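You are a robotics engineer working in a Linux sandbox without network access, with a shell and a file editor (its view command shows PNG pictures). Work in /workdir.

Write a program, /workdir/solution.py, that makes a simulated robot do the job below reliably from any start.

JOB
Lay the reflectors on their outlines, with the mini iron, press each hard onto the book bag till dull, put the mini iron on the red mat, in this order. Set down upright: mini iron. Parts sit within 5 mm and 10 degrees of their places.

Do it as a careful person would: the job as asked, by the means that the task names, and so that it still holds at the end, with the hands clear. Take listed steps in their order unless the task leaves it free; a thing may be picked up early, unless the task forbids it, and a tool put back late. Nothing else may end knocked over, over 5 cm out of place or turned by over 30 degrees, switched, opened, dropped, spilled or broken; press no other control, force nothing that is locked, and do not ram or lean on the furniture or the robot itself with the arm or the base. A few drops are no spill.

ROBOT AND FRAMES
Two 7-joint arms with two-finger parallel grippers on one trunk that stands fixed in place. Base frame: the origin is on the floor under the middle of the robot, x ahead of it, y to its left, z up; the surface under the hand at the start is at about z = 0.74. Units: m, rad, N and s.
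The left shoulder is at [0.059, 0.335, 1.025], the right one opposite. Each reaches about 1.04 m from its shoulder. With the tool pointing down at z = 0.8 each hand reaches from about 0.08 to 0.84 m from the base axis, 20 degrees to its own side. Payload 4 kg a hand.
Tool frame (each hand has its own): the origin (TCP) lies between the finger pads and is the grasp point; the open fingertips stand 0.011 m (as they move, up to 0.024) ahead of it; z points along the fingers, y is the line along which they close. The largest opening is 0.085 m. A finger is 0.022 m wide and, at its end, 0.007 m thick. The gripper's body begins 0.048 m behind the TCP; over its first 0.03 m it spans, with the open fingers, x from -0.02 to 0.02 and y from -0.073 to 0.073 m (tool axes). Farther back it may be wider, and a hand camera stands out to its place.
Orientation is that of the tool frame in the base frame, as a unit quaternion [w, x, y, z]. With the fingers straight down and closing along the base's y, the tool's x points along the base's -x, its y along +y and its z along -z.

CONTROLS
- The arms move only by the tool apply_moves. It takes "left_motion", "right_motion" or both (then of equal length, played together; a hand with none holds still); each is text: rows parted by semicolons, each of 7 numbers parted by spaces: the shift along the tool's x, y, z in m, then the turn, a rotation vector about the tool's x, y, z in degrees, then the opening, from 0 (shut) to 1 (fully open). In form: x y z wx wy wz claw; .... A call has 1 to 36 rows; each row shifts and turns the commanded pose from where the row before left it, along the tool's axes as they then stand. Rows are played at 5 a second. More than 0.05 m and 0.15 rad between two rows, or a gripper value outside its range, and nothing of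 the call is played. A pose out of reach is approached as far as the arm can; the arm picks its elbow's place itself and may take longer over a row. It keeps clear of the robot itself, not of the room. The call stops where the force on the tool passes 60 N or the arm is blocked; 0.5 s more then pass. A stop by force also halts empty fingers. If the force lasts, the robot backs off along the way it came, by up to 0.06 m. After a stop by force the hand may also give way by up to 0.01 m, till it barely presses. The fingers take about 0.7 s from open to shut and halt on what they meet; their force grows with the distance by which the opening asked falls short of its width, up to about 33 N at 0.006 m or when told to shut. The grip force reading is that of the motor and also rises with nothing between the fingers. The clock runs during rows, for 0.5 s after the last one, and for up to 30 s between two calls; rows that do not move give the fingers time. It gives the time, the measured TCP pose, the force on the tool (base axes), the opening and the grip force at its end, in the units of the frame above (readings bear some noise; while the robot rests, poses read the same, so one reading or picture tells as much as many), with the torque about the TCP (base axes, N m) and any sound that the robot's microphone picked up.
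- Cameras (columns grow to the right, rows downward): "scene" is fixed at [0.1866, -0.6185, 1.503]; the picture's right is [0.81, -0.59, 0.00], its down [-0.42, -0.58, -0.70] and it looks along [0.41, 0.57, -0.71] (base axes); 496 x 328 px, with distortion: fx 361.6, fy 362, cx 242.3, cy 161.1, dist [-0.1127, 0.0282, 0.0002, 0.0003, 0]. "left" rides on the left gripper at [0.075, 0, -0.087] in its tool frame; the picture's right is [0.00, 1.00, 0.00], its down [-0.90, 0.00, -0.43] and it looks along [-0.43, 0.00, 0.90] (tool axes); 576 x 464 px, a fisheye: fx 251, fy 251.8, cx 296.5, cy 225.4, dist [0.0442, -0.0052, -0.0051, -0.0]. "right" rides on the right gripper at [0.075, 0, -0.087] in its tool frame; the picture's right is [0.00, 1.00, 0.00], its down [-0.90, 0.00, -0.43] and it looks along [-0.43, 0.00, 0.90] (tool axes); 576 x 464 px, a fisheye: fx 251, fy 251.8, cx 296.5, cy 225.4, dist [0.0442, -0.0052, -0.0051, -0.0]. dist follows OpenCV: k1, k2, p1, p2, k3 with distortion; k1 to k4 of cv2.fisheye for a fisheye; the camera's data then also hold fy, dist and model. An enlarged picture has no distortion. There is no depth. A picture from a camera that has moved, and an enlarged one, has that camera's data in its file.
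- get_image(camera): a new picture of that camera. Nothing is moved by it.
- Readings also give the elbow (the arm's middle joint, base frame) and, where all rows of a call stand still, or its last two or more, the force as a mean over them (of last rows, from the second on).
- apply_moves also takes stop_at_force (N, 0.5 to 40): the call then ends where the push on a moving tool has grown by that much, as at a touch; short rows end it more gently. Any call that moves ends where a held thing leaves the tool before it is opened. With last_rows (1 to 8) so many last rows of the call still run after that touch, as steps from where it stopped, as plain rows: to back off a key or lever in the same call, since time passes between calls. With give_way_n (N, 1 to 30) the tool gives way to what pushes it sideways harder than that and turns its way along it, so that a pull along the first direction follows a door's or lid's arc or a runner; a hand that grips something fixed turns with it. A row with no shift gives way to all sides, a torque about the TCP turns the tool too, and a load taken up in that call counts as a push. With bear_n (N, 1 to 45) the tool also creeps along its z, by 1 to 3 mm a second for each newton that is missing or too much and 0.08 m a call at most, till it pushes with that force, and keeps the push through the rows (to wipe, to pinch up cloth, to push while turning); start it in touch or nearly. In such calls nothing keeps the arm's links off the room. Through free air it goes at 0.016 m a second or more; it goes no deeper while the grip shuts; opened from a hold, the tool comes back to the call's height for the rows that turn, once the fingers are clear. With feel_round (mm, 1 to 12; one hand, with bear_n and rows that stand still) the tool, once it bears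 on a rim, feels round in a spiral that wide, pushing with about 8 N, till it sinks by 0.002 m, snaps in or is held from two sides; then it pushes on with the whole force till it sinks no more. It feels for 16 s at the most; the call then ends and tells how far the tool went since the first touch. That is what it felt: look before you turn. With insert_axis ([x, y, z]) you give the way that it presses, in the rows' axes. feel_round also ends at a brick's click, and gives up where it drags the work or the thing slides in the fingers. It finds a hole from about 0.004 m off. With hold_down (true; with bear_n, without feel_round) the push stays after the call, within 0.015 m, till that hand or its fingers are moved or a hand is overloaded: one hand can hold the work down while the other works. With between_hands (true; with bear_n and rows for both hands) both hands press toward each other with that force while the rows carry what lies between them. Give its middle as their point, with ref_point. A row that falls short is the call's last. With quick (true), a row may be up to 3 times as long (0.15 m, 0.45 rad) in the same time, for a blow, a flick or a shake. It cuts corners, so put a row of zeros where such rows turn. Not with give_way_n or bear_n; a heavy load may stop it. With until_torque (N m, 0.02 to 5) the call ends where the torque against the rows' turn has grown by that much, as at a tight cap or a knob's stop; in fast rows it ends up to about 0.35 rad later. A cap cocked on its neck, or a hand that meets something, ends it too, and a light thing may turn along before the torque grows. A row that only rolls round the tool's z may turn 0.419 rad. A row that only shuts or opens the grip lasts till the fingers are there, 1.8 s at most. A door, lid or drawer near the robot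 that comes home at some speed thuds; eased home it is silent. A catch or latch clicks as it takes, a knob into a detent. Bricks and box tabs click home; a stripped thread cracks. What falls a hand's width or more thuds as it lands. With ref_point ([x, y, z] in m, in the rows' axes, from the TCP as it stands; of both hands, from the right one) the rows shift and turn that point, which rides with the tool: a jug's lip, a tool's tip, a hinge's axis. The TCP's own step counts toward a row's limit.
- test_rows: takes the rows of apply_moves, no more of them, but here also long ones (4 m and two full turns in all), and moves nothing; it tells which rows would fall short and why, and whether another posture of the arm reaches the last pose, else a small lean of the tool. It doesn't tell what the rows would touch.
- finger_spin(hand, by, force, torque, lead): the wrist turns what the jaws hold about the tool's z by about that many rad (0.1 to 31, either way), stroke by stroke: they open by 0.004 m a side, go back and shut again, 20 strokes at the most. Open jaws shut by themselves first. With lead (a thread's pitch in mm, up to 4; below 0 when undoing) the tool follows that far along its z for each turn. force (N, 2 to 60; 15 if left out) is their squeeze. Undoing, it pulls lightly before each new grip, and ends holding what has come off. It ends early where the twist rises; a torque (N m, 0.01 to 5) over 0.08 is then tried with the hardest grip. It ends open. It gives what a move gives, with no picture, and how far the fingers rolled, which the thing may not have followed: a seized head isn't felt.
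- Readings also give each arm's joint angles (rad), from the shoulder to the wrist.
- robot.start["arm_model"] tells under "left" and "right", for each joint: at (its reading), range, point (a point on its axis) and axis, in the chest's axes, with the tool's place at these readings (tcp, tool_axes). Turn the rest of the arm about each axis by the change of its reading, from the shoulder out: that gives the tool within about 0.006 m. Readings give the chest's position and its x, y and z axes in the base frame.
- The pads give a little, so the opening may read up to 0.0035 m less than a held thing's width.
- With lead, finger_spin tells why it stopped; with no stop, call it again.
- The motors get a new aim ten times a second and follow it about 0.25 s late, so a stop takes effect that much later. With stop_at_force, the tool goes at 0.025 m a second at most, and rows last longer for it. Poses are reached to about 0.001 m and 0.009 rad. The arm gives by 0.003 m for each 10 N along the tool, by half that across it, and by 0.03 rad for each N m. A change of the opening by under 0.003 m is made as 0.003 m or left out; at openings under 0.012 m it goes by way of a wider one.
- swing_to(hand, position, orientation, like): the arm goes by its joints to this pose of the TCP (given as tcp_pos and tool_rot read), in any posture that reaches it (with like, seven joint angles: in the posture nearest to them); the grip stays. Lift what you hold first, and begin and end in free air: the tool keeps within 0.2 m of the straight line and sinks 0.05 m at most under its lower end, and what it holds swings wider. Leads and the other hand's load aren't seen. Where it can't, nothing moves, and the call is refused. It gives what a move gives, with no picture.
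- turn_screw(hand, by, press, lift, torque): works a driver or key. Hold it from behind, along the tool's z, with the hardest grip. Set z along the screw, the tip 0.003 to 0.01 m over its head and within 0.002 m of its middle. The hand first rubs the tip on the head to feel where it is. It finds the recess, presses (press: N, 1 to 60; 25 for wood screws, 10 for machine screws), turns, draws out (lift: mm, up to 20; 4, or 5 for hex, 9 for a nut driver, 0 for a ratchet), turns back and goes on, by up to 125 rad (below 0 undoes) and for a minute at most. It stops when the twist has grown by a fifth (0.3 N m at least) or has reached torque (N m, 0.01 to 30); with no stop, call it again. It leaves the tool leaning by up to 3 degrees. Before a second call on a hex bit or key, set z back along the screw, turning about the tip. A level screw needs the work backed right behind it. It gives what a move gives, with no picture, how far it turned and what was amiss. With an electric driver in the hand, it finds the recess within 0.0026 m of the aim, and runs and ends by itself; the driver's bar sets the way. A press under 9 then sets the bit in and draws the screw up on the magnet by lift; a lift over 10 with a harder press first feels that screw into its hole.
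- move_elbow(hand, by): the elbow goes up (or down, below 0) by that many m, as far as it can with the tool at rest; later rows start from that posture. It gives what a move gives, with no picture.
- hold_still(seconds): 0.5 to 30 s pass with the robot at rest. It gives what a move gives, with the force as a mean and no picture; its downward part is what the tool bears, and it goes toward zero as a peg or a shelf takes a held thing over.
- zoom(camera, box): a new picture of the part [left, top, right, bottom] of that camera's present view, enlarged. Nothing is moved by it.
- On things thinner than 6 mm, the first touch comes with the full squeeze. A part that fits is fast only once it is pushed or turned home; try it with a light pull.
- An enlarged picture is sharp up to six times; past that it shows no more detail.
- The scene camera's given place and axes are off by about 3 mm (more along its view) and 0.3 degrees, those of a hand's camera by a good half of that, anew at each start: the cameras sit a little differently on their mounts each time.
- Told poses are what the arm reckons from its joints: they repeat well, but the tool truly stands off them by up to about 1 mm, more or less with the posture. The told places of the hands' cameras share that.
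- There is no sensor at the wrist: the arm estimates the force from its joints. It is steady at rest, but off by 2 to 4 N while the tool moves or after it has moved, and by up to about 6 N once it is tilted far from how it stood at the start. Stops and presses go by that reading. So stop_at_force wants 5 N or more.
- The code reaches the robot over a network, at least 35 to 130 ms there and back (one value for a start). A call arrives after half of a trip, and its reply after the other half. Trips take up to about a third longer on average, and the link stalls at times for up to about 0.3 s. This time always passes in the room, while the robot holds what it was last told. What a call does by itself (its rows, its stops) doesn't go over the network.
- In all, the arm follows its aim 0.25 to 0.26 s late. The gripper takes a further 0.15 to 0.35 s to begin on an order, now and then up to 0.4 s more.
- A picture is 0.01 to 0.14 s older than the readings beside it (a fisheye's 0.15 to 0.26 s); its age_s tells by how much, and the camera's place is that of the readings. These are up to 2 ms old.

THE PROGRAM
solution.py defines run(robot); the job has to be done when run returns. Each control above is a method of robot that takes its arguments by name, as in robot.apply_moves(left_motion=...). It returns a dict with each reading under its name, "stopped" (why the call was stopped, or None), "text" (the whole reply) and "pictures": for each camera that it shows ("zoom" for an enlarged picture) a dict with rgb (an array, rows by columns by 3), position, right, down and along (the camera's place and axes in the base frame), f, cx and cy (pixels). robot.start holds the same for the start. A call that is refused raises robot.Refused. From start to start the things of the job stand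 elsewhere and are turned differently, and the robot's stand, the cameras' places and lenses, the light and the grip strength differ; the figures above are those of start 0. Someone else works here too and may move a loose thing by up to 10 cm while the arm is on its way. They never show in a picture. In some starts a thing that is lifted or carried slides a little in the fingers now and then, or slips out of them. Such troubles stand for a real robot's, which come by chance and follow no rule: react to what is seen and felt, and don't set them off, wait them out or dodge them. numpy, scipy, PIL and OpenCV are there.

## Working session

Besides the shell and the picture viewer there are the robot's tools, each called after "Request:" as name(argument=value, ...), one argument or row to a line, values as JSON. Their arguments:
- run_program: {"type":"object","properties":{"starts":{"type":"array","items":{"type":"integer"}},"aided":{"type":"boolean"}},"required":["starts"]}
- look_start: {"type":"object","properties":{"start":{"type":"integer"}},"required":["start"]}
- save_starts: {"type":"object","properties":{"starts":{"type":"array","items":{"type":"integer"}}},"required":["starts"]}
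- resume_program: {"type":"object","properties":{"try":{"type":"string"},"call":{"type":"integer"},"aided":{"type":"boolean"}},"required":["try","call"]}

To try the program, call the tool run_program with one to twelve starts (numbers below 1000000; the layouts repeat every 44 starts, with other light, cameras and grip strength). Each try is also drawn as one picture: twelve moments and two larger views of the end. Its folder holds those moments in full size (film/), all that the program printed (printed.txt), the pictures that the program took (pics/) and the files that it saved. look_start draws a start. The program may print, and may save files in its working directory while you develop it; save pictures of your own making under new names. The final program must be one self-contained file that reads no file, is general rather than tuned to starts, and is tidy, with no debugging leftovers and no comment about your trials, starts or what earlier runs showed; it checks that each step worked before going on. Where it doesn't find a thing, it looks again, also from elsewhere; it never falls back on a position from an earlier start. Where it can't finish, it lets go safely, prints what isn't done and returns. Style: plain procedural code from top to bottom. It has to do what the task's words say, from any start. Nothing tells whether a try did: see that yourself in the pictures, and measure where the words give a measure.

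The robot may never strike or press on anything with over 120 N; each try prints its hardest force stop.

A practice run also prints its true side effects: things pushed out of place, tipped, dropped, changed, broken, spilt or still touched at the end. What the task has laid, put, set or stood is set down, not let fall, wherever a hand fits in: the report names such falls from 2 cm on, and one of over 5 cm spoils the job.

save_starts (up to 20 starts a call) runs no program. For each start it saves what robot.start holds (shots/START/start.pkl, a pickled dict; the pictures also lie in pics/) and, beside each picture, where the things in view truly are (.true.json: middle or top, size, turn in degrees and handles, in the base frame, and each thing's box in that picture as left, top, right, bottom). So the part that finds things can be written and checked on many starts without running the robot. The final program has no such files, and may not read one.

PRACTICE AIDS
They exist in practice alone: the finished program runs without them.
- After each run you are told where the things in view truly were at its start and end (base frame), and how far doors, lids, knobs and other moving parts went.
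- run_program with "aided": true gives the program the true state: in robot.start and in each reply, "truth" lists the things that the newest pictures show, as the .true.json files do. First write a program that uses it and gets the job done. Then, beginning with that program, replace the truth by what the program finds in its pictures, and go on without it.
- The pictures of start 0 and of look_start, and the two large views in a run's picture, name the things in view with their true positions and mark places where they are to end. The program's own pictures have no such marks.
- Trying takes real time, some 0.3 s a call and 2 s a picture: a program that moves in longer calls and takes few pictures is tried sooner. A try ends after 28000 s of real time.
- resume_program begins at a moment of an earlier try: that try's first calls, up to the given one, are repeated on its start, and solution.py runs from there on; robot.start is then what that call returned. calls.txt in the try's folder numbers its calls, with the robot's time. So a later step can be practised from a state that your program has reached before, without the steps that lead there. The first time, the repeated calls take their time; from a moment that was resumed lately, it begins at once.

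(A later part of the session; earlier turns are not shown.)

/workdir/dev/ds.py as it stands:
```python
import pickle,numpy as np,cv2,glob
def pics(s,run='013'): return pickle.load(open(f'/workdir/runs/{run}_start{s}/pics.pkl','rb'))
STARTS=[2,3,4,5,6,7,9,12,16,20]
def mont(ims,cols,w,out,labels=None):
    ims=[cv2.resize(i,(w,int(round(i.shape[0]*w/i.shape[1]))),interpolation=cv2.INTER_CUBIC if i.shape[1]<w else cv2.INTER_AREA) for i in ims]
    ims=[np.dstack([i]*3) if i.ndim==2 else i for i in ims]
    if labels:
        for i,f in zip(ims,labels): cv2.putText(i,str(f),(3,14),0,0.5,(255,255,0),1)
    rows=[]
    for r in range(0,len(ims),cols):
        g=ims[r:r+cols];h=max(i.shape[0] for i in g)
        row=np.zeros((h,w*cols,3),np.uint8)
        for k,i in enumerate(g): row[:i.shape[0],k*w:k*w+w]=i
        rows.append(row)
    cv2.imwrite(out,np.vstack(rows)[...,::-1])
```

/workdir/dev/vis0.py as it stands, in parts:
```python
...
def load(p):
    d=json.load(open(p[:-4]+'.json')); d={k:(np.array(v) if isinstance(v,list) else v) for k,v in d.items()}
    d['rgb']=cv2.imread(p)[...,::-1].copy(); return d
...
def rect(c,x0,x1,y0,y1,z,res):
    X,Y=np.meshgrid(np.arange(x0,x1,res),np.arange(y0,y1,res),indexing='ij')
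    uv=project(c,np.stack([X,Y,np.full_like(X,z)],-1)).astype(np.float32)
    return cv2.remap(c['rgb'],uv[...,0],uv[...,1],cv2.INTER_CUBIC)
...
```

View /workdir/dev/a.png

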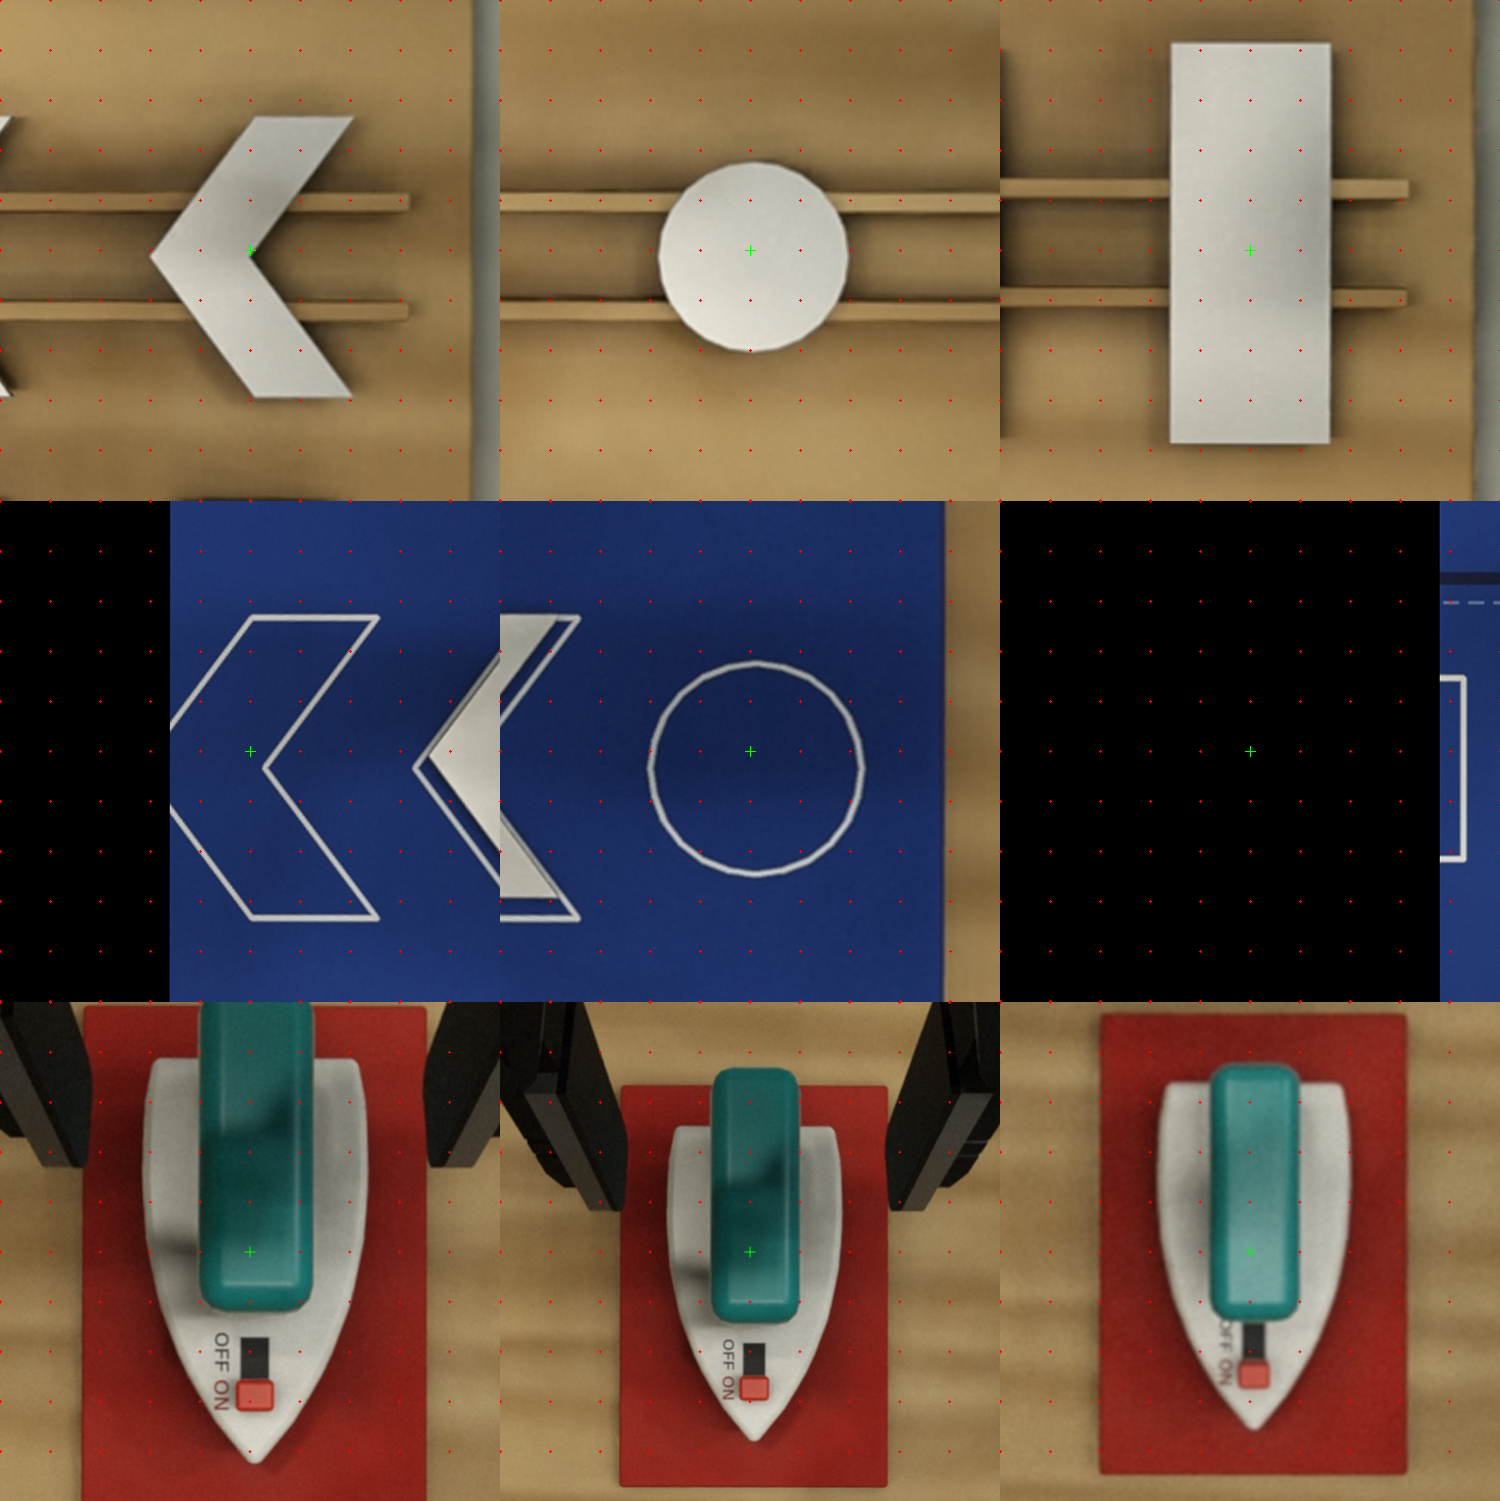

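```bash
cd /workdir; cat > dev/lib2.py <<'E'
import numpy as np, cv2
from scipy.spatial.transform import Rotation
np.set_printoptions(precision=4,suppress=True,linewidth=200)
LOG=open('log.txt','w')
def log(*a): print(*a,file=LOG,flush=True)
UP=np.array([0,0,1.]);FULL=0.085
SHOULDER={'left':np.array([0.06,0.332,1.025]),'right':np.array([0.06,-0.332,1.025])}
now={}
def note(r):
    now.update(r); return r
def unit(a): return np.array([np.cos(np.radians(a)),np.sin(np.radians(a)),0])
def wrap(a,period=360): return (a+period/2)%period-period/2
def axes(a,t):
    t=np.radians(t);x=unit(a)*np.cos(t)+UP*np.sin(t);z=unit(a)*np.sin(t)-UP*np.cos(t)
    return np.column_stack([x,np.cross(z,x),z])
def tip(w): return 0.011+np.sqrt(0.05715**2-(0.0376-(0.085-w)/2)**2)-0.04304
def pose(h):
    w,x,y,z=now[h+'_tool_rot']
    return np.array(now[h+'_tcp_pos'],float),Rotation.from_quat([x,y,z,w]).as_matrix()
def bearing(h,p):
    d=p-SHOULDER[h];return np.degrees(np.arctan2(d[1],d[0]))
def play(robot,h,rows,**kw):
    text=';'.join(' '.join(f'{v:.6f}' for v in r) for r in rows)
    r=note(robot.apply_moves(**{h+'_motion':text},**kw))
    log(f"  t={r['time']} {h} n{len(rows)} at {np.array(now[h+'_tcp_pos'])} o {now[h+'_opening']} ff {now[h+'_finger_force']} F {now[h+'_force']} {(r['stopped'] or '')[:150]}")
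    return r
def move(robot,h,p,a,t,w,still=0,step=0.04,**kw):
    p=np.array(p,float);p0,R=pose(h)
    b0,b1=bearing(h,p0),bearing(h,p)
    a0=b0+wrap(np.degrees(np.arctan2(R[1,0],R[0,0]))-b0);t0=np.degrees(np.arcsin(R[2,0]));a=b1+wrap(a-b1)
    n=max(1,int(np.ceil(max(np.linalg.norm(p-p0)/step,np.hypot(a-a0,t-t0)/7.))))
    rows=[]
    for i in range(1,n+1):
        Rn=axes(a0+(a-a0)*i/n,t0+(t-t0)*i/n)
        rows.append([*(R.T@(p-p0)/n),*Rotation.from_matrix(R.T@Rn).as_rotvec(degrees=True),min(1,w/FULL)]);R=Rn
    rows+=[[0,0,0,0,0,0,min(1,w/FULL)]]*still
    for i in range(0,len(rows),36):
        r=play(robot,h,rows[i:i+36],**kw)
        if r['stopped']: break
    return r['stopped']
def truth(name): return [t for t in now['truth'] if t['name']==name and 'centre' in t]
E
cat > dev/e1.py <<'E'
def run(robot):
    note(robot.start);h='left';a=-90;t=0;w=0.038
    def dot(): return max(truth('reflective dot'),key=lambda t:t['centre'][1])
    move(robot,h,[*dot()['centre'][:2],0.85],a,t,0.06)
    home=np.array(dot()['centre'])
    def rows(ws,**kw): play(robot,h,[[0,0,0,0,0,0,(w+d)/FULL] for d in ws],**kw)
    for name in ['plain7','plain2','bear6','bear6_2','bear10','two','plain7','bear6','bear6_2','zero']:
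        log('=====',name)
        c=np.array(dot()['centre']);c[0]+=0.0015;c[1]+=0.001
        op=0.008 if name.startswith(('plain','zero')) else 0.014
        p=np.array([c[0],c[1],0.765+tip(w+op)])
        move(robot,h,p+0.015*UP,a,t,w+op,still=1)
        move(robot,h,p-0.008*UP,a,t,w+op,step=0.004,stop_at_force=5)
        sq=-0.002 if name.endswith('2') else -0.007
        if name=='zero': sq=-w
        if name.startswith(('plain','zero')): rows([0.004,0.0,max(sq,-0.004),max(sq,-0.007),max(sq,-0.007)])
        elif name=='two':
            move(robot,h,pose(h)[0]+0.003*UP,a,t,w+op);rows([0.004]*2)
            move(robot,h,p-0.008*UP,a,t,w+0.004,step=0.004,stop_at_force=5);rows([0,-0.004,sq,sq])
        else: rows([0.014,0.014,0.010,0.010,0.006,0.006,0.002,0.002,-0.002,sq,sq],bear_n=10 if name=='bear10' else 6)
        q=pose(h)[0];log(dot()['centre'],dot()['tilt'],dot()['foot_top_z'])
        move(robot,h,q+0.012*UP,a,t,w+sq,step=0.003,still=1);log('LIFT',name,dot()['centre'],dot()['tilt'],dot()['foot_top_z'],now[h+'_opening'])
        move(robot,h,q+0.02*UP+[0.03,0,0],a,t,w+sq);move(robot,h,q+0.012*UP,a,t,w+sq,still=1);log('BACK',name,dot()['centre'],dot()['tilt'],dot()['foot_top_z'],now[h+'_opening'])
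        if now[h+'_opening']>w-0.001:
            d=home-np.array(dot()['centre']);d[2]=-0.018
            move(robot,h,pose(h)[0]+d,a,t,w+sq,step=0.004,stop_at_force=5)
        rows([0.012]*3);move(robot,h,pose(h)[0]+0.03*UP,a,t,w+0.012);log('END',np.array(dot()['centre'])-home)
E
cat dev/lib2.py dev/e1.py > solution.py; tail -3 runs/010_start17/calls.txt | cut -c1-200; sed -n 75,76p runs/010_start17/calls.txt | cut -c1-200
```

```text
73 142.2 s apply_moves
74 143.2 s apply_moves
75 146.2 s apply_moves
75 146.2 s apply_moves
```

Request:
resume_program(
  try="010_start17",
  call=75,
  aided=true,
)

```text
start 17: the program ran to its end; ended at 302 s after 93 calls; force stops 0; side effects: none; picture: runs/014_start17/film.png
truly, at the start (base frame, m): book bag middle [0.654, 0.07, 0.756], turned -90.0 degrees; reflective chevron middle [0.657, 0.433, 0.757], turned -90.0 degrees; reflective chevron middle [0.657, 0.365, 0.757], turned -90.0 degrees; reflective chevron middle [0.657, 0.297, 0.757], turned -90.0 degrees; reflective dot middle [0.572, 0.41, 0.757], turned -90.0 degrees; reflective dot middle [0.572, 0.32, 0.757], turned -90.0 degrees; reflective bar middle [0.747, 0.433, 0.757], turned -90.0 degrees; reflective bar middle [0.747, 0.365, 0.757], turned -90.0 degrees; reflective bar middle [0.747, 0.297, 0.757], turned -90.0 degrees; mini iron middle [0.641, -0.22, 0.792], turned 0.0 degrees; red mat top [0.637, -0.22, 0.754], turned 0.0 degrees; mini iron slider middle [0.681, -0.22, 0.792], slid to 0.011 (shut 0.0, open 0.011); red mat middle [0.637, -0.22, 0.751], turned 0.0 degrees; reflector board middle [0.657, 0.07, 0.748], turned -90.0 degrees
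truly, at the end (base frame, m): book bag middle [0.654, 0.07, 0.756], turned -90.0 degrees; reflective chevron middle [0.664, 0.124, 0.766], turned -90.0 degrees; reflective chevron middle [0.664, 0.069, 0.766], turned -90.0 degrees; reflective chevron middle [0.664, 0.016, 0.766], turned -90.0 degrees; reflective dot middle [0.664, 0.185, 0.766], turned -90.0 degrees; reflective dot middle [0.666, -0.045, 0.766], turned -82.0 degrees; reflective bar middle [0.584, 0.165, 0.766], turned -180.0 degrees; reflective bar middle [0.584, 0.07, 0.766], turned -180.0 degrees; reflective bar middle [0.584, -0.024, 0.766], turned -180.0 degrees; mini iron middle [0.641, -0.22, 0.792], turned 0.0 degrees; red mat top [0.637, -0.22, 0.754], turned 0.0 degrees; reflector board middle [0.657, 0.07, 0.748], turned -90.0 degrees; red mat middle [0.637, -0.22, 0.751], turned 0.0 degrees; reflector leaflet middle [0.929, 0.06, 0.873], turned -90.0 degrees
truly, parts that move: mini iron slider slides from 0 (shut) to 11 (open) mm: 11 at the start, 11 to 11 on the way, 11 at the end
```

```bash
cd /workdir; grep -v "^  t=" runs/014_start17/log.txt; awk '/=====/{n++} n==3 || n==1' runs/014_start17/log.txt | cut -c1-200
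```

```text
===== plain7
[0.673, -0.046, 0.766] 0 [0.765, 0.767]
LIFT plain7 [0.673, -0.046, 0.766] 0 [0.765, 0.767] 0.0307
BACK plain7 [0.673, -0.046, 0.766] 0 [0.765, 0.767] 0.0307
END [ 0.008 -0.001  0.   ]
===== plain2
[0.675, -0.046, 0.766] 0 [0.765, 0.767]
LIFT plain2 [0.674, -0.046, 0.777] 0 [0.776, 0.779] 0.038
BACK plain2 [0.675, -0.045, 0.779] 0 [0.777, 0.78] 0.038
END [ 0.004 -0.001  0.   ]
===== bear6
[0.67, -0.046, 0.766] 0 [0.765, 0.768]
LIFT bear6 [0.67, -0.045, 0.774] 0 [0.773, 0.776] 0.0377
BACK bear6 [0.67, -0.046, 0.778] 0 [0.777, 0.78] 0.0377
END [0.002 0.    0.   ]
===== bear6_2
[0.668, -0.045, 0.766] 0 [0.765, 0.767]
LIFT bear6_2 [0.669, -0.044, 0.774] 0 [0.772, 0.775] 0.0377
BACK bear6_2 [0.669, -0.044, 0.777] 0 [0.776, 0.779] 0.0377
END [ 0.001 -0.001  0.   ]
===== bear10
[0.668, -0.046, 0.766] 0 [0.765, 0.767]
LIFT bear10 [0.667, -0.045, 0.77] 1 [0.769, 0.772] 0.0377
BACK bear10 [0.669, -0.046, 0.779] 0 [0.778, 0.78] 0.0377
END [0.001 0.    0.   ]
===== two
[0.668, -0.045, 0.766] 0 [0.765, 0.768]
LIFT two [0.668, -0.046, 0.777] 0 [0.776, 0.779] 0.0377
BACK two [0.668, -0.046, 0.778] 0 [0.777, 0.78] 0.0377
END [0.001 0.    0.   ]
===== plain7
[0.668, -0.045, 0.766] 0 [0.765, 0.767]
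LIFT plain7 [0.668, -0.045, 0.776] 0 [0.775, 0.777] 0.0377
BACK plain7 [0.668, -0.045, 0.779] 0 [0.777, 0.78] 0.0377
END [0.001 0.    0.   ]
===== bear6
[0.668, -0.045, 0.766] 0 [0.765, 0.767]
LIFT bear6 [0.667, -0.044, 0.774] 0 [0.773, 0.775] 0.0377
BACK bear6 [0.668, -0.045, 0.779] 0 [0.778, 0.78] 0.0377
END [0. 0. 0.]
===== bear6_2
[0.666, -0.045, 0.766] 0 [0.765, 0.767]
LIFT bear6_2 [0.666, -0.044, 0.775] 0 [0.774, 0.777] 0.0377
BACK bear6_2 [0.667, -0.044, 0.778] 0 [0.777, 0.779] 0.0377
END [0.001 0.    0.   ]
===== zero
[0.667, -0.046, 0.766] 0 [0.765, 0.767]
LIFT zero [0.667, -0.045, 0.776] 0 [0.775, 0.778] 0.0377
BACK zero [0.667, -0.046, 0.779] 0 [0.777, 0.78] 0.0377
END [0.001 0.    0.   ]
===== plain7
  t=151.0 left n3 at [ 0.6662 -0.0442  0.8028] o 0.0461 ff 0.0 F [0.1, -0.2, 0.7] 
  t=152.9 left n6 at [ 0.6668 -0.0432  0.7865] o 0.0461 ff 0.5 F [0.2, 0.9, 2.7] stopped in row 6 (left hand): the force on the tool changed by as much as was asked; the commanded pose now lies on the
  t=155.4 left n5 at [ 0.6671 -0.0443  0.791 ] o 0.0307 ff 0.1 F [0.0, 0.4, 1.8] stopped in row 5 (left hand): the held thing left the tool; the commanded pose is now the measured one
[0.673, -0.046, 0.766] 0 [0.765, 0.767]
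  t=157.2 left n6 at [ 0.6674 -0.0449  0.803 ] o 0.0307 ff 0.1 F [0.9, -0.6, 1.2] 
LIFT plain7 [0.673, -0.046, 0.766] 0 [0.765, 0.767] 0.0307
  t=158.4 left n1 at [ 0.6866 -0.0435  0.8084] o 0.0307 ff 0.1 F [-1.2, -0.1, 0.6] 
  t=159.8 left n2 at [ 0.6679 -0.0445  0.8029] o 0.0307 ff 0.1 F [0.4, 0.5, 1.0] 
BACK plain7 [0.673, -0.046, 0.766] 0 [0.765, 0.767] 0.0307
  t=161.6 left n3 at [ 0.6678 -0.0447  0.8029] o 0.0496 ff 0.0 F [0.3, 0.6, 1.1] 
  t=162.4 left n1 at [ 0.6676 -0.0444  0.8329] o 0.0496 ff 0.1 F [-0.1, 0.9, -1.2] 
END [ 0.008 -0.001  0.   ]
===== bear6
  t=177.9 left n2 at [ 0.6705 -0.0454  0.801 ] o 0.0505 ff 0.1 F [-0.5, 0.1, 0.5] 
  t=179.8 left n6 at [ 0.6706 -0.0452  0.7857] o 0.0505 ff 0.5 F [-1.1, -0.1, 1.7] stopped in row 6 (left hand): the force on the tool changed by as much as was asked; the commanded pose now lies on t
  t=183.4 left n11 at [ 0.6704 -0.0456  0.7882] o 0.0377 ff 19.6 F [-1.4, 0.0, 6.1] 
[0.67, -0.046, 0.766] 0 [0.765, 0.768]
  t=185.2 left n6 at [ 0.6704 -0.0448  0.796 ] o 0.0377 ff 19.0 F [-1.2, 0.3, 0.3] 
LIFT bear6 [0.67, -0.045, 0.774] 0 [0.773, 0.776] 0.0377
  t=186.4 left n1 at [ 0.689  -0.0447  0.8036] o 0.0377 ff 18.6 F [-0.6, 0.9, -0.1] 
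  t=187.6 left n2 at [ 0.6701 -0.0457  0.8006] o 0.0377 ff 19.0 F [0.4, 1.0, 0.1] 
BACK bear6 [0.67, -0.046, 0.778] 0 [0.777, 0.78] 0.0377
  t=189.5 left n5 at [ 0.6667 -0.0448  0.7882] o 0.0377 ff 19.3 F [0.3, 0.4, 0.6] stopped in row 5 (left hand): the force on the tool changed by as much as was asked; the commanded pose now lies on th
  t=191.1 left n3 at [ 0.6666 -0.0448  0.7881] o 0.0505 ff 0.1 F [0.5, 0.4, 0.2] 
  t=192.6 left n1 at [ 0.666  -0.0444  0.8174] o 0.0505 ff 0.1 F [0.1, 0.4, 1.8] 
END [0.002 0.    0.   ]
```

```bash
cd /workdir/dev; grep -m1 "commanded pose now lies" ../runs/014_start17/log.txt | cut -c100-; python - <<'E'
from ds import *
from vis0 import *
import pickle
np.set_printoptions(precision=2,suppress=True,linewidth=200)
def col(p,c,z,h=0.004):
    im=rect(p,c[0]-h,c[0]+h,c[1]-h,c[1]+h,z,0.0005).reshape(-1,3).astype(float);m=im.mean(0)
    return f"{m.round().astype(int)} r/g {m[0]/m[1]:.2f} b/g {m[2]/m[1]:.2f}"
for s in STARTS:
    P=pics(s);T={t['name']:t for t in P[0]['truth'] if 'centre' in t}
    b=T['book bag']['centre'];d=T['reflective dot']['centre']
    I=[p for p in P if p['tag']=='iron over'][0];i=[t for t in I['truth'] if t['name']=='mini iron'][0]['handles'][0]
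    print(s,'part',col(P[0],d,0.758),'| wood',col(P[0],(d[0]+0.04,d[1]),0.748),'| blue',col(P[1],(b[0]+0.06,b[1]),0.765),'\n   teal',col(I,i,0.83),'| red',col(I,(i[0],i[1]+0.052),0.754),'| white',col(I,(i[0],i[1]+0.025),0.7855,0.002))
# cast range over saved starts: table colour in the hand pictures
R=[]
for s in range(48):
    st=pickle.load(open(f'/workdir/shots/{s}/start.pkl','rb'))
    for c in('left','right','scene'):
        im=st['pictures'][c]['rgb'].reshape(-1,3).astype(float);v=im.min(1)
        m=np.median(im[v>np.percentile(v,92)],0);R.append([m[0]/m[1],m[2]/m[1],np.log(m.max()/m.min()),m[1]])
R=np.array(R).reshape(48,3,4);print(R.min(0),R.max(0))
E
```

```text
left hand): the force on the tool changed by as much as was asked; the commanded pose now lies on the row's line, as far along as th
2 part [171 169 158] r/g 1.01 b/g 0.94 | wood [163 136  89] r/g 1.20 b/g 0.65 | blue [ 33  55 112] r/g 0.60 b/g 2.05 
   teal [ 76 128 123] r/g 0.59 b/g 0.96 | red [121  32  25] r/g 3.82 b/g 0.78 | white [174 173 162] r/g 1.01 b/g 0.94
3 part [206 196 199] r/g 1.05 b/g 1.01 | wood [196 159 117] r/g 1.24 b/g 0.74 | blue [ 46  71 150] r/g 0.65 b/g 2.12 
   teal [ 95 148 149] r/g 0.65 b/g 1.01 | red [142  39  33] r/g 3.64 b/g 0.84 | white [198 191 187] r/g 1.04 b/g 0.98
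4 part [149 149 147] r/g 1.00 b/g 0.99 | wood [143 120  83] r/g 1.20 b/g 0.70 | blue [ 31  52 114] r/g 0.59 b/g 2.18 
   teal [ 69 118 118] r/g 0.58 b/g 0.99 | red [111  29  24] r/g 3.82 b/g 0.81 | white [162 161 157] r/g 1.00 b/g 0.97
5 part [158 167 174] r/g 0.95 b/g 1.04 | wood [155 141 108] r/g 1.10 b/g 0.77 | blue [ 35  64 143] r/g 0.54 b/g 2.22 
   teal [ 96 161 169] r/g 0.60 b/g 1.06 | red [142  43  39] r/g 3.34 b/g 0.91 | white [207 211 215] r/g 0.98 b/g 1.02
6 part [163 158 158] r/g 1.03 b/g 1.00 | wood [150 122  86] r/g 1.23 b/g 0.70 | blue [ 29  49 106] r/g 0.60 b/g 2.17 
   teal [ 73 121 119] r/g 0.60 b/g 0.98 | red [120  31  25] r/g 3.93 b/g 0.81 | white [171 164 157] r/g 1.04 b/g 0.96
7 part [170 163 156] r/g 1.04 b/g 0.96 | wood [165 135  91] r/g 1.22 b/g 0.68 | blue [ 34  56 116] r/g 0.62 b/g 2.08 
   teal [ 83 122 110] r/g 0.68 b/g 0.91 | red [125  29  20] r/g 4.38 b/g 0.71 | white [186 163 145] r/g 1.14 b/g 0.89
9 part [184 183 183] r/g 1.01 b/g 1.00 | wood [175 147 106] r/g 1.19 b/g 0.72 | blue [ 36  59 128] r/g 0.60 b/g 2.16 
   teal [ 77 129 134] r/g 0.60 b/g 1.03 | red [121  33  29] r/g 3.64 b/g 0.87 | white [170 172 173] r/g 0.99 b/g 1.01
12 part [148 157 160] r/g 0.94 b/g 1.02 | wood [135 120  87] r/g 1.12 b/g 0.72 | blue [ 24  46 107] r/g 0.52 b/g 2.34 
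   teal [ 70 133 135] r/g 0.53 b/g 1.02 | red [126  37  30] r/g 3.44 b/g 0.83 | white [184 188 186] r/g 0.98 b/g 0.99
16 part [186 175 168] r/g 1.06 b/g 0.96 | wood [187 153 105] r/g 1.23 b/g 0.69 | blue [ 50  75 141] r/g 0.66 b/g 1.89 
   teal [104 147 139] r/g 0.71 b/g 0.95 | red [144  40  30] r/g 3.57 b/g 0.74 | white [193 185 175] r/g 1.04 b/g 0.95
20 part [186 181 182] r/g 1.03 b/g 1.00 | wood [180 150 111] r/g 1.20 b/g 0.74 | blue [ 44  72 147] r/g 0.61 b/g 2.04 
   teal [104 157 160] r/g 0.66 b/g 1.01 | red [150  45  38] r/g 3.37 b/g 0.86 | white [204 199 197] r/g 1.02 b/g 0.99
[[  0.94   0.89   0.02 106.  ]
 [  0.96   0.89   0.01  96.  ]
 [  0.91   0.89   0.   131.  ]] [[  1.09   1.04   0.19 205.  ]
 [  1.14   1.05   0.25 193.  ]
 [  1.1    1.07   0.19 200.  ]]
```

```bash
cd /workdir/dev; cat > vis1.py <<'E'
import cv2
import numpy as np

UP = np.array([0.0, 0.0, 1.0])
SHAPES = {
    "chevron": [(0.0205, 0), (-0.0005, 0.028), (-0.0205, 0.028), (0.0005, 0), (-0.0205, -0.028), (-0.0005, -0.028)],
    "dot": [(0.019 * np.cos(a), 0.019 * np.sin(a)) for a in np.radians(np.arange(0, 360, 9))],
    "bar": [(0.04, 0.016), (-0.04, 0.016), (-0.04, -0.016), (0.04, -0.016)],
    "iron": [(0.0805, 0), (0.0565, 0.0186), (0.0365, 0.0273), (0.0165, 0.032), (-0.008, 0.0337), (-0.041, 0.0315),
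             (-0.041, -0.0315), (-0.008, -0.0337), (0.0165, -0.032), (0.0365, -0.0273), (0.0565, -0.0186)],
}
PERIOD = {"chevron": 360, "dot": 1, "bar": 180}
THICK = 0.0024
LINE = 0.00265


def unit(angle):
    return np.array([np.cos(np.radians(angle)), np.sin(np.radians(angle)), 0.0])


def wrap(angle, period=360):
    return (angle + period / 2) % period - period / 2


def turned(points, angle):
    c, s, _ = unit(angle)
    return np.asarray(points) @ np.array([[c, s], [-s, c]])


def project(camera, points):
    d = points - camera["position"]
    x, y, z = d @ camera["right"], d @ camera["down"], d @ camera["along"]
    k = camera.get("dist")
    if camera.get("model") == "fisheye":
        r = np.hypot(x, y) + 1e-9
        a = np.arctan2(r, z)
        gain = a * (1 + k[0] * a ** 2 + k[1] * a ** 4 + k[2] * a ** 6 + k[3] * a ** 8) / r
    else:
        gain = 1 / np.maximum(z, 1e-3)
        if k is not None:
            r2 = np.minimum((x * x + y * y) * gain ** 2, 2)
            gain = gain * (1 + k[0] * r2 + k[1] * r2 ** 2)
    return camera["cx"] + camera["f"] * x * gain, camera["cy"] + camera.get("fy", camera["f"]) * y * gain


def top_view(picture, centre, half, res):
    steps = np.arange(-half, half, res)
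    grid = np.stack(np.meshgrid(steps, steps, [0.0], indexing="ij"), -1)[:, :, 0] + centre
    u, v = project(picture, grid)
    rgb = cv2.remap(picture["rgb"], u.astype(np.float32), v.astype(np.float32), cv2.INTER_LINEAR, borderMode=cv2.BORDER_REPLICATE)
    rows, cols = picture["rgb"].shape[:2]
    seen = (u > 1) & (u < cols - 2) & (v > 1) & (v < rows - 2)
    rgb = cv2.GaussianBlur(rgb, (0, 0), max(0.5, 0.0003 / res)) + 1
    return {"rgb": rgb, "seen": seen.astype(np.float32), "white": rgb.min(2), "corner": centre[:2] - half, "res": res, "z": centre[2], "eye": picture["position"]}


def sample(view, image, points):
    at = ((np.atleast_3d(points.T).T - view["corner"]) / view["res"]).astype(np.float32)
    values = cv2.remap(image, at[..., 1].copy(), at[..., 0].copy(), cv2.INTER_LINEAR)
    return values.reshape(points.shape[:-1] + image.shape[2:])


def disc(view, diameter):
    n = 2 * int(round(diameter / view["res"] / 2)) + 1
    return cv2.getStructuringElement(cv2.MORPH_ELLIPSE, (n, n))


def without_lines(view):
    return cv2.morphologyEx(view["white"], cv2.MORPH_OPEN, disc(view, 0.003))


def colour(rgb, name):
    r, g, b = np.moveaxis(rgb, -1, 0)
    if name == "blue":
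        return (b > 1.7 * r) & (b > 1.35 * g) & (b > 25)
    if name == "red":
        return (r > 2 * g) & (r > 2 * b) & (r > 35)
    if name == "teal":
        return (g > 1.25 * r) & (b > 1.15 * r) & (b < 1.25 * g) & (g > 28)
    return (rgb.max(-1) < 1.3 * rgb.min(-1)) & (g > 40)


def rim(kind, grow=0.0):
    corners = np.array(SHAPES[kind])
    points, normals = [], []
    for a, b in zip(corners, np.roll(corners, -1, 0)):
        length = np.linalg.norm(b - a)
        along = (b - a) / length
        n = max(1, int(length / 0.003) - 1)
        for s in length / 2 + 0.003 * (np.arange(n) - (n - 1) / 2):
            normals.append([along[1], -along[0]])
            points.append(a + s * along + grow * np.array(normals[-1]))
    return np.array(points), np.array(normals)


def inside(kind):
    contour = np.float32(SHAPES[kind]) * 1000
    steps = range(-42, 43, 3)
    return np.array([(x, y) for x in steps for y in steps if cv2.pointPolygonTest(contour, (x, y), True) > 3]) / 1000


RIM = {kind: rim(kind) for kind in SHAPES}
OUTLINE = {kind: rim(kind, LINE) for kind in PERIOD}
INSIDE = {kind: inside(kind) for kind in PERIOD}


def fit(view, image, edge, xy, angle, reach=0.005, trust=0.01):
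    res, scale = view["res"], 1.0
    xy = np.array(xy[:2], float)
    size = np.sqrt((edge[0] ** 2).sum(1).mean())
    gap = max(1, int(round(0.0012 / res)))
    for reach in (reach, 0.7 * reach, 0.002, 0.0015, 0.001):
        arms, normals = scale * turned(edge[0], angle), turned(edge[1], angle)
        n = int(reach / res) + 1
        offsets = res * (np.arange(2 * n + 1 + gap) - n - gap / 2)
        points = (xy + arms)[:, None] + offsets[None, :, None] * normals[:, None]
        profile = sample(view, image, points)
        seen = sample(view, view["seen"], points).min(1) > 0.99
        drop = profile[:, :-gap] - profile[:, gap:]
        k, each = drop.argmax(1), np.arange(len(arms))
        miss = (k - n) * res
        found = seen & (drop[each, k] > 0.06 * profile[each, k]) & (k > 0) & (k < 2 * n)
        jacobian = np.column_stack([normals, (arms[:, 0] * normals[:, 1] - arms[:, 1] * normals[:, 0]) / size, (arms * normals).sum(1) / size])
        prior = np.diag([0.01, 0.01, 0.05, trust])
        step, weight = np.zeros(4), found / (1 + (miss / reach) ** 2)
        for _ in range(5):
            step = np.linalg.solve(jacobian.T @ (weight[:, None] * jacobian) + prior, jacobian.T @ (weight * miss) - prior[3] * (scale - 1) * size)
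            weight = found / (1 + ((miss - jacobian @ step) / max(0.0004, reach / 5)) ** 2) ** 2
        xy, angle, scale = xy + step[:2], angle + np.degrees(step[2] / size), scale + step[3] / size
    hits = found & (abs(miss - jacobian @ step) < 0.0008)
    point = view["eye"] + (np.append(xy, view["z"]) - view["eye"]) / np.clip(scale, 0.5, 2)
    return {"at": point, "angle": angle, "hits": hits, "seen": seen, "match": hits.mean()}


def candidates(view, image, kind, edge):
    gx, gy = np.gradient(cv2.GaussianBlur(np.log(image), (0, 0), 0.8))
    size = np.hypot(gx, gy) + 1e-9
    pad = int(0.05 / view["res"])
    maps = []
    for angle in range(0, 360, 15):
        facing = np.maximum(-(gx * unit(angle)[0] + gy * unit(angle)[1]) / size, 0)
        strength = np.float32(np.minimum(size / 0.03, 1) * facing ** 8 * view["seen"])
        maps.append(np.pad(cv2.dilate(strength, np.ones((2, 2))), pad))
    rows, cols = image.shape
    best, best_angle = np.zeros_like(image), np.zeros_like(image)
    for angle in range(0, PERIOD[kind], 6):
        points, normals = turned(edge[0][::2], angle), turned(edge[1][::2], angle)
        ways = np.round(np.degrees(np.arctan2(normals[:, 1], normals[:, 0])) / 15).astype(int) % 24
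        score = np.zeros_like(image)
        for (i, j), way in zip(np.round(points / view["res"]).astype(int) + pad, ways):
            score += maps[way][i:i + rows, j:j + cols]
        better = score > best
        best[better], best_angle[better] = score[better], angle
    peaks = np.argwhere((best == cv2.dilate(best, disc(view, 0.012))) & (best > 0.45 * len(ways)))
    peaks = sorted(peaks, key=lambda p: -best[tuple(p)])[:10]
    return [(np.append(view["corner"] + p * view["res"], view["z"]), float(best_angle[tuple(p)])) for p in peaks]


def face(picture, thing):
    view = top_view(picture, thing["at"], 0.05, 0.001)
    return sample(view, view["rgb"], thing["at"][:2] + turned(INSIDE[thing["kind"]], thing["angle"]))


def fit_part(picture, kind, at, angle, trust=0.01, reach=0.005):
    view = top_view(picture, at, 0.055, 0.0003)
    part = fit(view, without_lines(view), RIM[kind], at, angle, reach, trust)
    part["kind"] = kind
    rgb = face(picture, part)
    part["grey"] = colour(rgb, "grey").mean()
    part["light"] = np.median(rgb.min(1))
    return part


def find_parts(picture, kinds, centre, half):
    view = top_view(picture, centre, half, 0.0015)
    image = without_lines(view)
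    parts = [fit_part(picture, kind, at, angle) for kind in kinds for at, angle in candidates(view, image, kind, RIM[kind])]
    kept = []
    for part in sorted(parts, key=lambda p: -p["match"]):
        real = part["match"] > 0.6 and part["grey"] > 0.85 and abs(part["at"][2] - centre[2]) < 0.035
        if real and all(np.linalg.norm(part["at"] - other["at"]) > 0.012 for other in kept):
            kept.append(part)
    return kept


def balance(rgb):
    pixels = rgb.reshape(-1, 3)
    light = pixels.min(1)
    grey = np.median(pixels[light >= np.percentile(light, 92)], axis=0)
    return np.float32(grey.mean() / grey)
E
cat > t2.py <<'E'
from ds import *
from vis1 import *
import time,sys
np.set_printoptions(precision=1,suppress=True,linewidth=200)
def prep(p,s):
    st=pickle.load(open(f'/workdir/shots/{s}/start.pkl','rb'))
    q=dict(p);q['rgb']=p['rgb']*balance(st['pictures'][p['hand']]['rgb'])
    for k in('position','right','down','along'): q[k]=np.array(p[k],float)
    return q
def tr(p,k): return [t for t in p['truth'] if t['name']=='reflective '+k and 'centre' in t]
if __name__=='__main__':
  for s in STARTS:
    p=prep(pics(s)[0],s);t0=time.time()
    f=find_parts(p,PERIOD,np.array([*p['tcp'][0][:2],0.755]),0.25)
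    print(s,len(f),round(time.time()-t0,1))
    for q in f:
        t=min(tr(p,q['kind']),key=lambda t:np.linalg.norm(t['centre']-q['at']))
        if s in(2,4) or q['match']<0.9: print('   ',q['kind'],(q['at']-[*t['centre'][:2],0.7584])*1000,round(q['angle'],1),round(q['match'],2),round(q['grey'],2),int(q['light']))
E
python t2.py
```

```text
2 8 1.0
    chevron [1.1 1.1 4.1] 270.0 1.0 1.0 217
    chevron [1.4 0.5 3.1] 270.1 1.0 1.0 177
    chevron [ 1.1 -0.4  3.8] 269.7 1.0 1.0 164
    dot [1.5 0.9 0.5] -0.0 1.0 1.0 163
    dot [ 2.5 -1.   5.4] -0.0 1.0 1.0 185
    bar [0.8 1.  2.5] 0.0 1.0 1.0 169
    bar [0.3 0.3 3.9] 0.0 0.99 1.0 161
    bar [ 0.3 -0.5  3.9] 0.6 0.93 1.0 155
3 8 0.9
4 8 0.9
    chevron [2.6 1.7 3.3] 270.1 1.0 1.0 190
    chevron [2.2 0.9 4.9] 270.0 1.0 1.0 150
    dot [2.7 1.1 4.1] -0.0 1.0 1.0 170
    dot [2.5 1.5 2.6] -0.0 1.0 1.0 145
    bar [2.4 1.9 3.8] -0.0 1.0 1.0 148
    bar [1.4 1.2 6. ] -0.0 0.99 1.0 146
    chevron [2.4 1.6 3.6] 270.0 0.98 1.0 160
    bar [1.3 0.2 5.7] 0.4 0.97 1.0 143
5 8 0.9
6 8 0.9
7 8 0.8
9 8 0.8
    bar [-1.  -0.   3.1] 0.7 0.85 1.0 169
12 8 0.8
    bar [-2.2 -2.9  3.8] -0.5 0.9 1.0 133
16 8 0.9
    bar [0.5 1.  3.2] 1.0 0.85 1.0 174
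20 9 0.9
    bar [14.8 -0.4 -2.1] 0.1 0.65 0.88 182
```

```bash
cd /workdir/dev; cat >> vis1.py <<'E'


def blob(view, name, bridge):
    mask = np.uint8(colour(view["rgb"], name) & (view["seen"] > 0))
    mask = cv2.morphologyEx(mask, cv2.MORPH_OPEN, np.ones((3, 3)))
    mask = cv2.morphologyEx(mask, cv2.MORPH_CLOSE, disc(view, bridge))
    contours = cv2.findContours(mask, cv2.RETR_EXTERNAL, cv2.CHAIN_APPROX_SIMPLE)[0]
    if not contours:
        return None
    contour = max(contours, key=cv2.contourArea)
    xy, size, angle = cv2.minAreaRect(contour[:, :, ::-1].copy())
    return {"at": np.append(view["corner"] + np.array(xy) * view["res"], view["z"]),
            "angle": angle if size[0] > size[1] else angle + 90,
            "long": (max(size) + 1) * view["res"], "wide": (min(size) + 1) * view["res"],
            "area": cv2.contourArea(contour) * view["res"] ** 2}


def find_outlines(picture, centre):
    view = top_view(picture, centre, 0.19, 0.001)
    outlines = []
    for kind in PERIOD:
        for at, angle in candidates(view, view["white"], kind, OUTLINE[kind]):
            close = top_view(picture, at, 0.055, 0.0003)
            outline = fit(close, close["white"], OUTLINE[kind], at, angle, 0.003, 1000)
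            outline["kind"] = kind
            new = all(np.linalg.norm(outline["at"] - other["at"]) > 0.02 for other in outlines)
            if new and outline["match"] > 0.8 and colour(face(picture, outline), "blue").mean() > 0.9:
                outlines.append(outline)
    return outlines
E
cat > t3.py <<'E'
from t2 import *
for s in STARTS:
    P=[prep(p,s) for p in pics(s)];p=P[1];t0=time.time()
    B=[t for t in p['truth'] if t['name']=='book bag'][0]['centre']
    b=blob(top_view(p,np.array([*p['tcp'][0][:2],0.765]),0.35,0.002),'blue',0.008)
    O=find_outlines(p,b['at'])
    print(s,(b['at']-B)*1000,round(b['angle'],1),round(b['long'],3),round(b['wide'],3),len(O),round(time.time()-t0,1))
    if s in(2,4):
      for o in O: print('    ',o['kind'],(o['at']-B)*1000,round(o['angle'],1),round(o['match'],2))
    for tag in('over','hover','held'):
        out=[]
        for p in P:
            if p['tag']!=tag: continue
            k=p['kind'];tc=p['tcp'][0]
            t=min(tr(p,k),key=lambda t:np.linalg.norm(t['centre']-tc+([0,0.05,0] if tag=='over' and p['hand']=='left' and k!='bar' else 0)*np.ones(3)))
            c=np.array([*t['centre'][:2],0.7584 if tag!='held' else t['centre'][2]+0.0012])
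            q=fit_part(p,k,c+[0.002,-0.002,0.002],t['yaw']+(90 if k=='bar' else 0)+2)
            out.append(f"{(q['at']-c)*1000}{wrap(q['angle']-t['yaw'],90) if k!='dot' else 0:.1f} {q['match']:.2f}")
        if s in(2,3,4,7,16): print('  ',tag,' '.join(out))
E
python t3.py
```

```text
2 [-16.3   1.2   9. ] 90.0 0.306 0.218 8 0.9
     chevron [ 14.1 -54.2   9. ] 269.8 1.0
     chevron [14.  1.  9.] 270.0 1.0
     chevron [14.  56.2  9. ] 269.8 1.0
     dot [  14.  -114.4    9.1] 0.0 1.0
     dot [ 14.2 116.4   9.1] 0.0 1.0
     bar [-66.2 -94.2   9.1] 90.0 1.0
     bar [-66.2  96.5   9. ] 90.1 1.0
     bar [-66.1   1.3   9.1] 90.0 1.0
   over [1.3 0.2 1.2]-0.1 1.00 [0.8 0.4 0.5]-0.1 1.00 [0.6 0.8 0.2]-0.1 1.00 [ 1.3  0.7 -0.3]0.0 1.00 [ 0.9  0.9 -0.7]0.0 1.00 [-1.5 -0.1  0.7]-0.2 1.00 [-1.9  0.2  0.2]-0.2 1.00 [-1.5  0.1  0.6]0.0 1.00
   hover [1.1 0.8 0.3]0.1 1.00 [0.9 1.5 0.8]0.0 1.00 [1.  1.6 0.8]0.0 1.00 [1.4 1.2 0.2]0.0 1.00 [0.9 1.8 0.3]0.0 1.00 [-1.6  0.6  1.6]-0.1 0.81 [-1.   0.3  2.1]-0.1 0.81 [-1.8  0.5  1.6]-0.1 0.81
   held [ 0.9  1.6 -0. ]-0.1 0.98 [ 1.   1.8 -1.3]0.1 0.64 [ 0.9  1.6 -1.5]0.0 0.64 [1.  1.4 0.9]0.0 0.90 [0.3 0.7 0.7]0.0 0.70 [0.9 1.1 1. ]0.7 0.74 [ 0.2 -1.4  0.5]0.2 0.68 [ 0.6 -1.3  0.4]0.1 0.68
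3 [-16.4   2.9   9. ] 90.0 0.304 0.218 1 0.7
   over [-0.8  2.2  1.4]-0.1 1.00 [-0.9  1.9  1.3]-0.2 1.00 [-0.7  2.4  1. ]0.0 1.00 [-0.4  1.8  1.5]0.0 1.00 [-1.8  1.2  3.1]0.0 1.00 [-1.6  0.3  1.5]-0.1 1.00 [-1.8  0.   1.5]-0.1 1.00 [-1.6  0.2  0.8]-0.1 1.00
   hover [-0.7  3.3  0.3]0.1 1.00 [-0.6  2.6 -0.1]0.2 1.00 [-0.6  2.9  0.6]-0.1 1.00 [-0.6  3.2 -0.1]0.0 1.00 [-1.6  0.8  3.4]0.0 1.00 [-2.   0.8  1.2]-0.0 0.81 [-1.4  0.5  2.1]-0.1 0.81 [-1.5  0.3  2. ]-0.1 0.81
   held [-0.2  3.4 -0.5]0.2 1.00 [-0.8  3.8 -0.3]0.1 0.64 [-0.   3.5 -0.9]-0.4 0.66 [-0.1  3.1  0.4]0.0 1.00 [-1.2  3.9  6.9]0.0 0.78 [-0.1  2.8  0.7]0.3 0.93 [-1.1  2.1  0.5]0.2 0.81 [-0.  -1.6  1. ]0.1 0.66
4 [-13.4   2.4   9. ] 90.0 0.308 0.22 9 0.8
     chevron [16.4  2.4  9. ] 270.2 1.0
     chevron [ 16.6 -53.2   9. ] 270.0 1.0
     chevron [16.5 58.1  9. ] 270.3 1.0
     dot [ 16.2 118.6   9.1] -0.0 1.0
     dot [  16.8 -113.4    9.1] 0.0 1.0
     bar [-64.5  99.    9. ] 90.2 0.87
     bar [-64.  -93.1   9. ] 90.1 0.87
     bar [-64.3   1.8   9. ] 90.1 0.87
     bar [-64.4  68.1   9. ] 90.0 0.81
   over [1.8 1.1 2. ]0.1 1.00 [1.9 1.4 1.6]0.2 1.00 [ 0.5 -2.7 -1.4]0.1 1.00 [1.8 1.6 1.8]0.0 1.00 [ 0.7 -3.1 -3.1]0.0 1.00 [-0.4  3.6  2.9]-0.1 1.00 [-0.5  3.4  2.5]-0.1 1.00 [-0.2  3.8  2.7]-0.0 1.00
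   hover [1.6 1.8 3. ]0.2 1.00 [1.8 1.9 2.9]0.4 1.00 [ 1.1 -3.7 -2.5]0.2 1.00 [2.1 1.5 3.2]0.0 1.00 [ 1.1 -3.8 -2.5]0.0 1.00 [0.  3.  3.9]0.1 0.81 [-0.2  2.9  3.8]-0.0 0.81 [-0.7  2.9  2.5]0.0 0.81
   held [2.1 2.3 1.6]-0.1 1.00 [1.4 1.2 1.4]-0.5 0.70 [ 1.3 -4.2 -2.7]0.2 0.88 [1.5 1.9 3. ]0.0 0.95 [1.2 0.1 1.6]0.0 0.65 [ 2.6 -2.2  2.5]0.0 0.66 [2.5 1.1 2.7]0.5 0.79 [ 2.5 -2.4  3.2]0.5 0.68
5 [-16.5   2.    9. ] 90.0 0.306 0.218 8 0.8
6 [-18.    2.4   9. ] 90.0 0.304 0.218 7 0.8
7 [-16.7   1.4   9. ] 90.0 0.306 0.218 8 1.0
   over [0.2 0.2 1.1]0.0 1.00 [-0.3 -0.1  0.9]0.0 1.00 [-0.   0.4  0.9]-0.1 1.00 [0.1 0.5 0.3]0.0 1.00 [-1.4 -2.  -1.5]0.0 1.00 [-0.4  0.5  2.2]-0.1 1.00 [-0.2  0.   1.8]-0.1 1.00 [-0.4  0.1  1.6]-0.2 1.00
   hover [0.  0.8 1.9]0.0 1.00 [-0.   0.7  1.6]0.1 1.00 [0.2 0.9 2. ]0.0 1.00 [0.  0.7 1.9]0.0 1.00 [-0.9 -2.4 -2. ]0.0 1.00 [-0.1  0.   2.3]-0.0 0.78 [-0.4  0.1  2.7]0.0 0.81 [0.3 0.2 3.6]-0.1 0.81
   held [-0.   0.9  1.4]-0.1 0.98 [-0.2  0.9 -0.1]0.2 0.62 [-0.1  0.8 -0.3]0.2 0.68 [0.5 0.1 2.2]0.0 0.82 [-1.4  0.5  1. ]0.0 0.70 [-0.1  0.6  2.6]0.4 0.93 [ 0.1 -1.9  1.5]0.3 0.63 [-0.1 -2.6  6.1]2.0 0.57
9 [-18.5   1.3   9. ] 90.0 0.306 0.218 8 0.9
12 [-17.8  -0.4   9. ] 90.0 0.306 0.218 8 0.8
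16 [-15.5   1.6   9. ] 90.0 0.302 0.216 8 0.7
   over [ 0.9  2.  -3.7]0.1 1.00 [ 1.2  1.7 -4.6]0.3 1.00 [ 1.2  2.4 -4.2]0.3 1.00 [ 1.   1.9 -3.3]0.0 1.00 [ 0.8 -0.1 -1.4]0.0 1.00 [ 2.9 -1.6  0.1]0.0 1.00 [-1.7  1.4 -2.9]0.1 1.00 [-1.4  1.1 -2.4]0.2 1.00 [-1.3  1.  -3. ]0.2 1.00
   hover [ 0.7  2.6 -2.6]0.3 1.00 [ 0.6  1.9 -2.9]0.4 1.00 [ 0.7  0.9 -2.7]0.2 1.00 [ 0.7  2.5 -2.1]0.0 1.00 [ 1.3 -2.1 -2.2]0.0 1.00 [ 2.4 -1.8  0.4]0.0 1.00 [-2.8  0.7 -3.4]0.2 0.81 [-1.9  0.2 -3. ]0.2 0.81 [-0.8  0.6 -1.3]0.1 0.81
   held [ 0.6  2.5 -3.4]0.2 1.00 [ 0.1  2.1 -4.7]0.2 0.76 [ 0.2  1.  -4.8]-0.2 0.96 [ 0.   2.9 -3.3]0.0 0.95 [ 2. -2.  2.]0.0 0.00 [ 2. -2.  2.]0.0 0.00 [ 0.3  2.  -1.8]0.7 0.93 [ 0.3  1.9 -2.1]0.5 0.81 [-0.  -0.7 -2.3]0.0 0.62
20 [-15.9   0.2   9. ] 90.0 0.304 0.218 8 0.8
```

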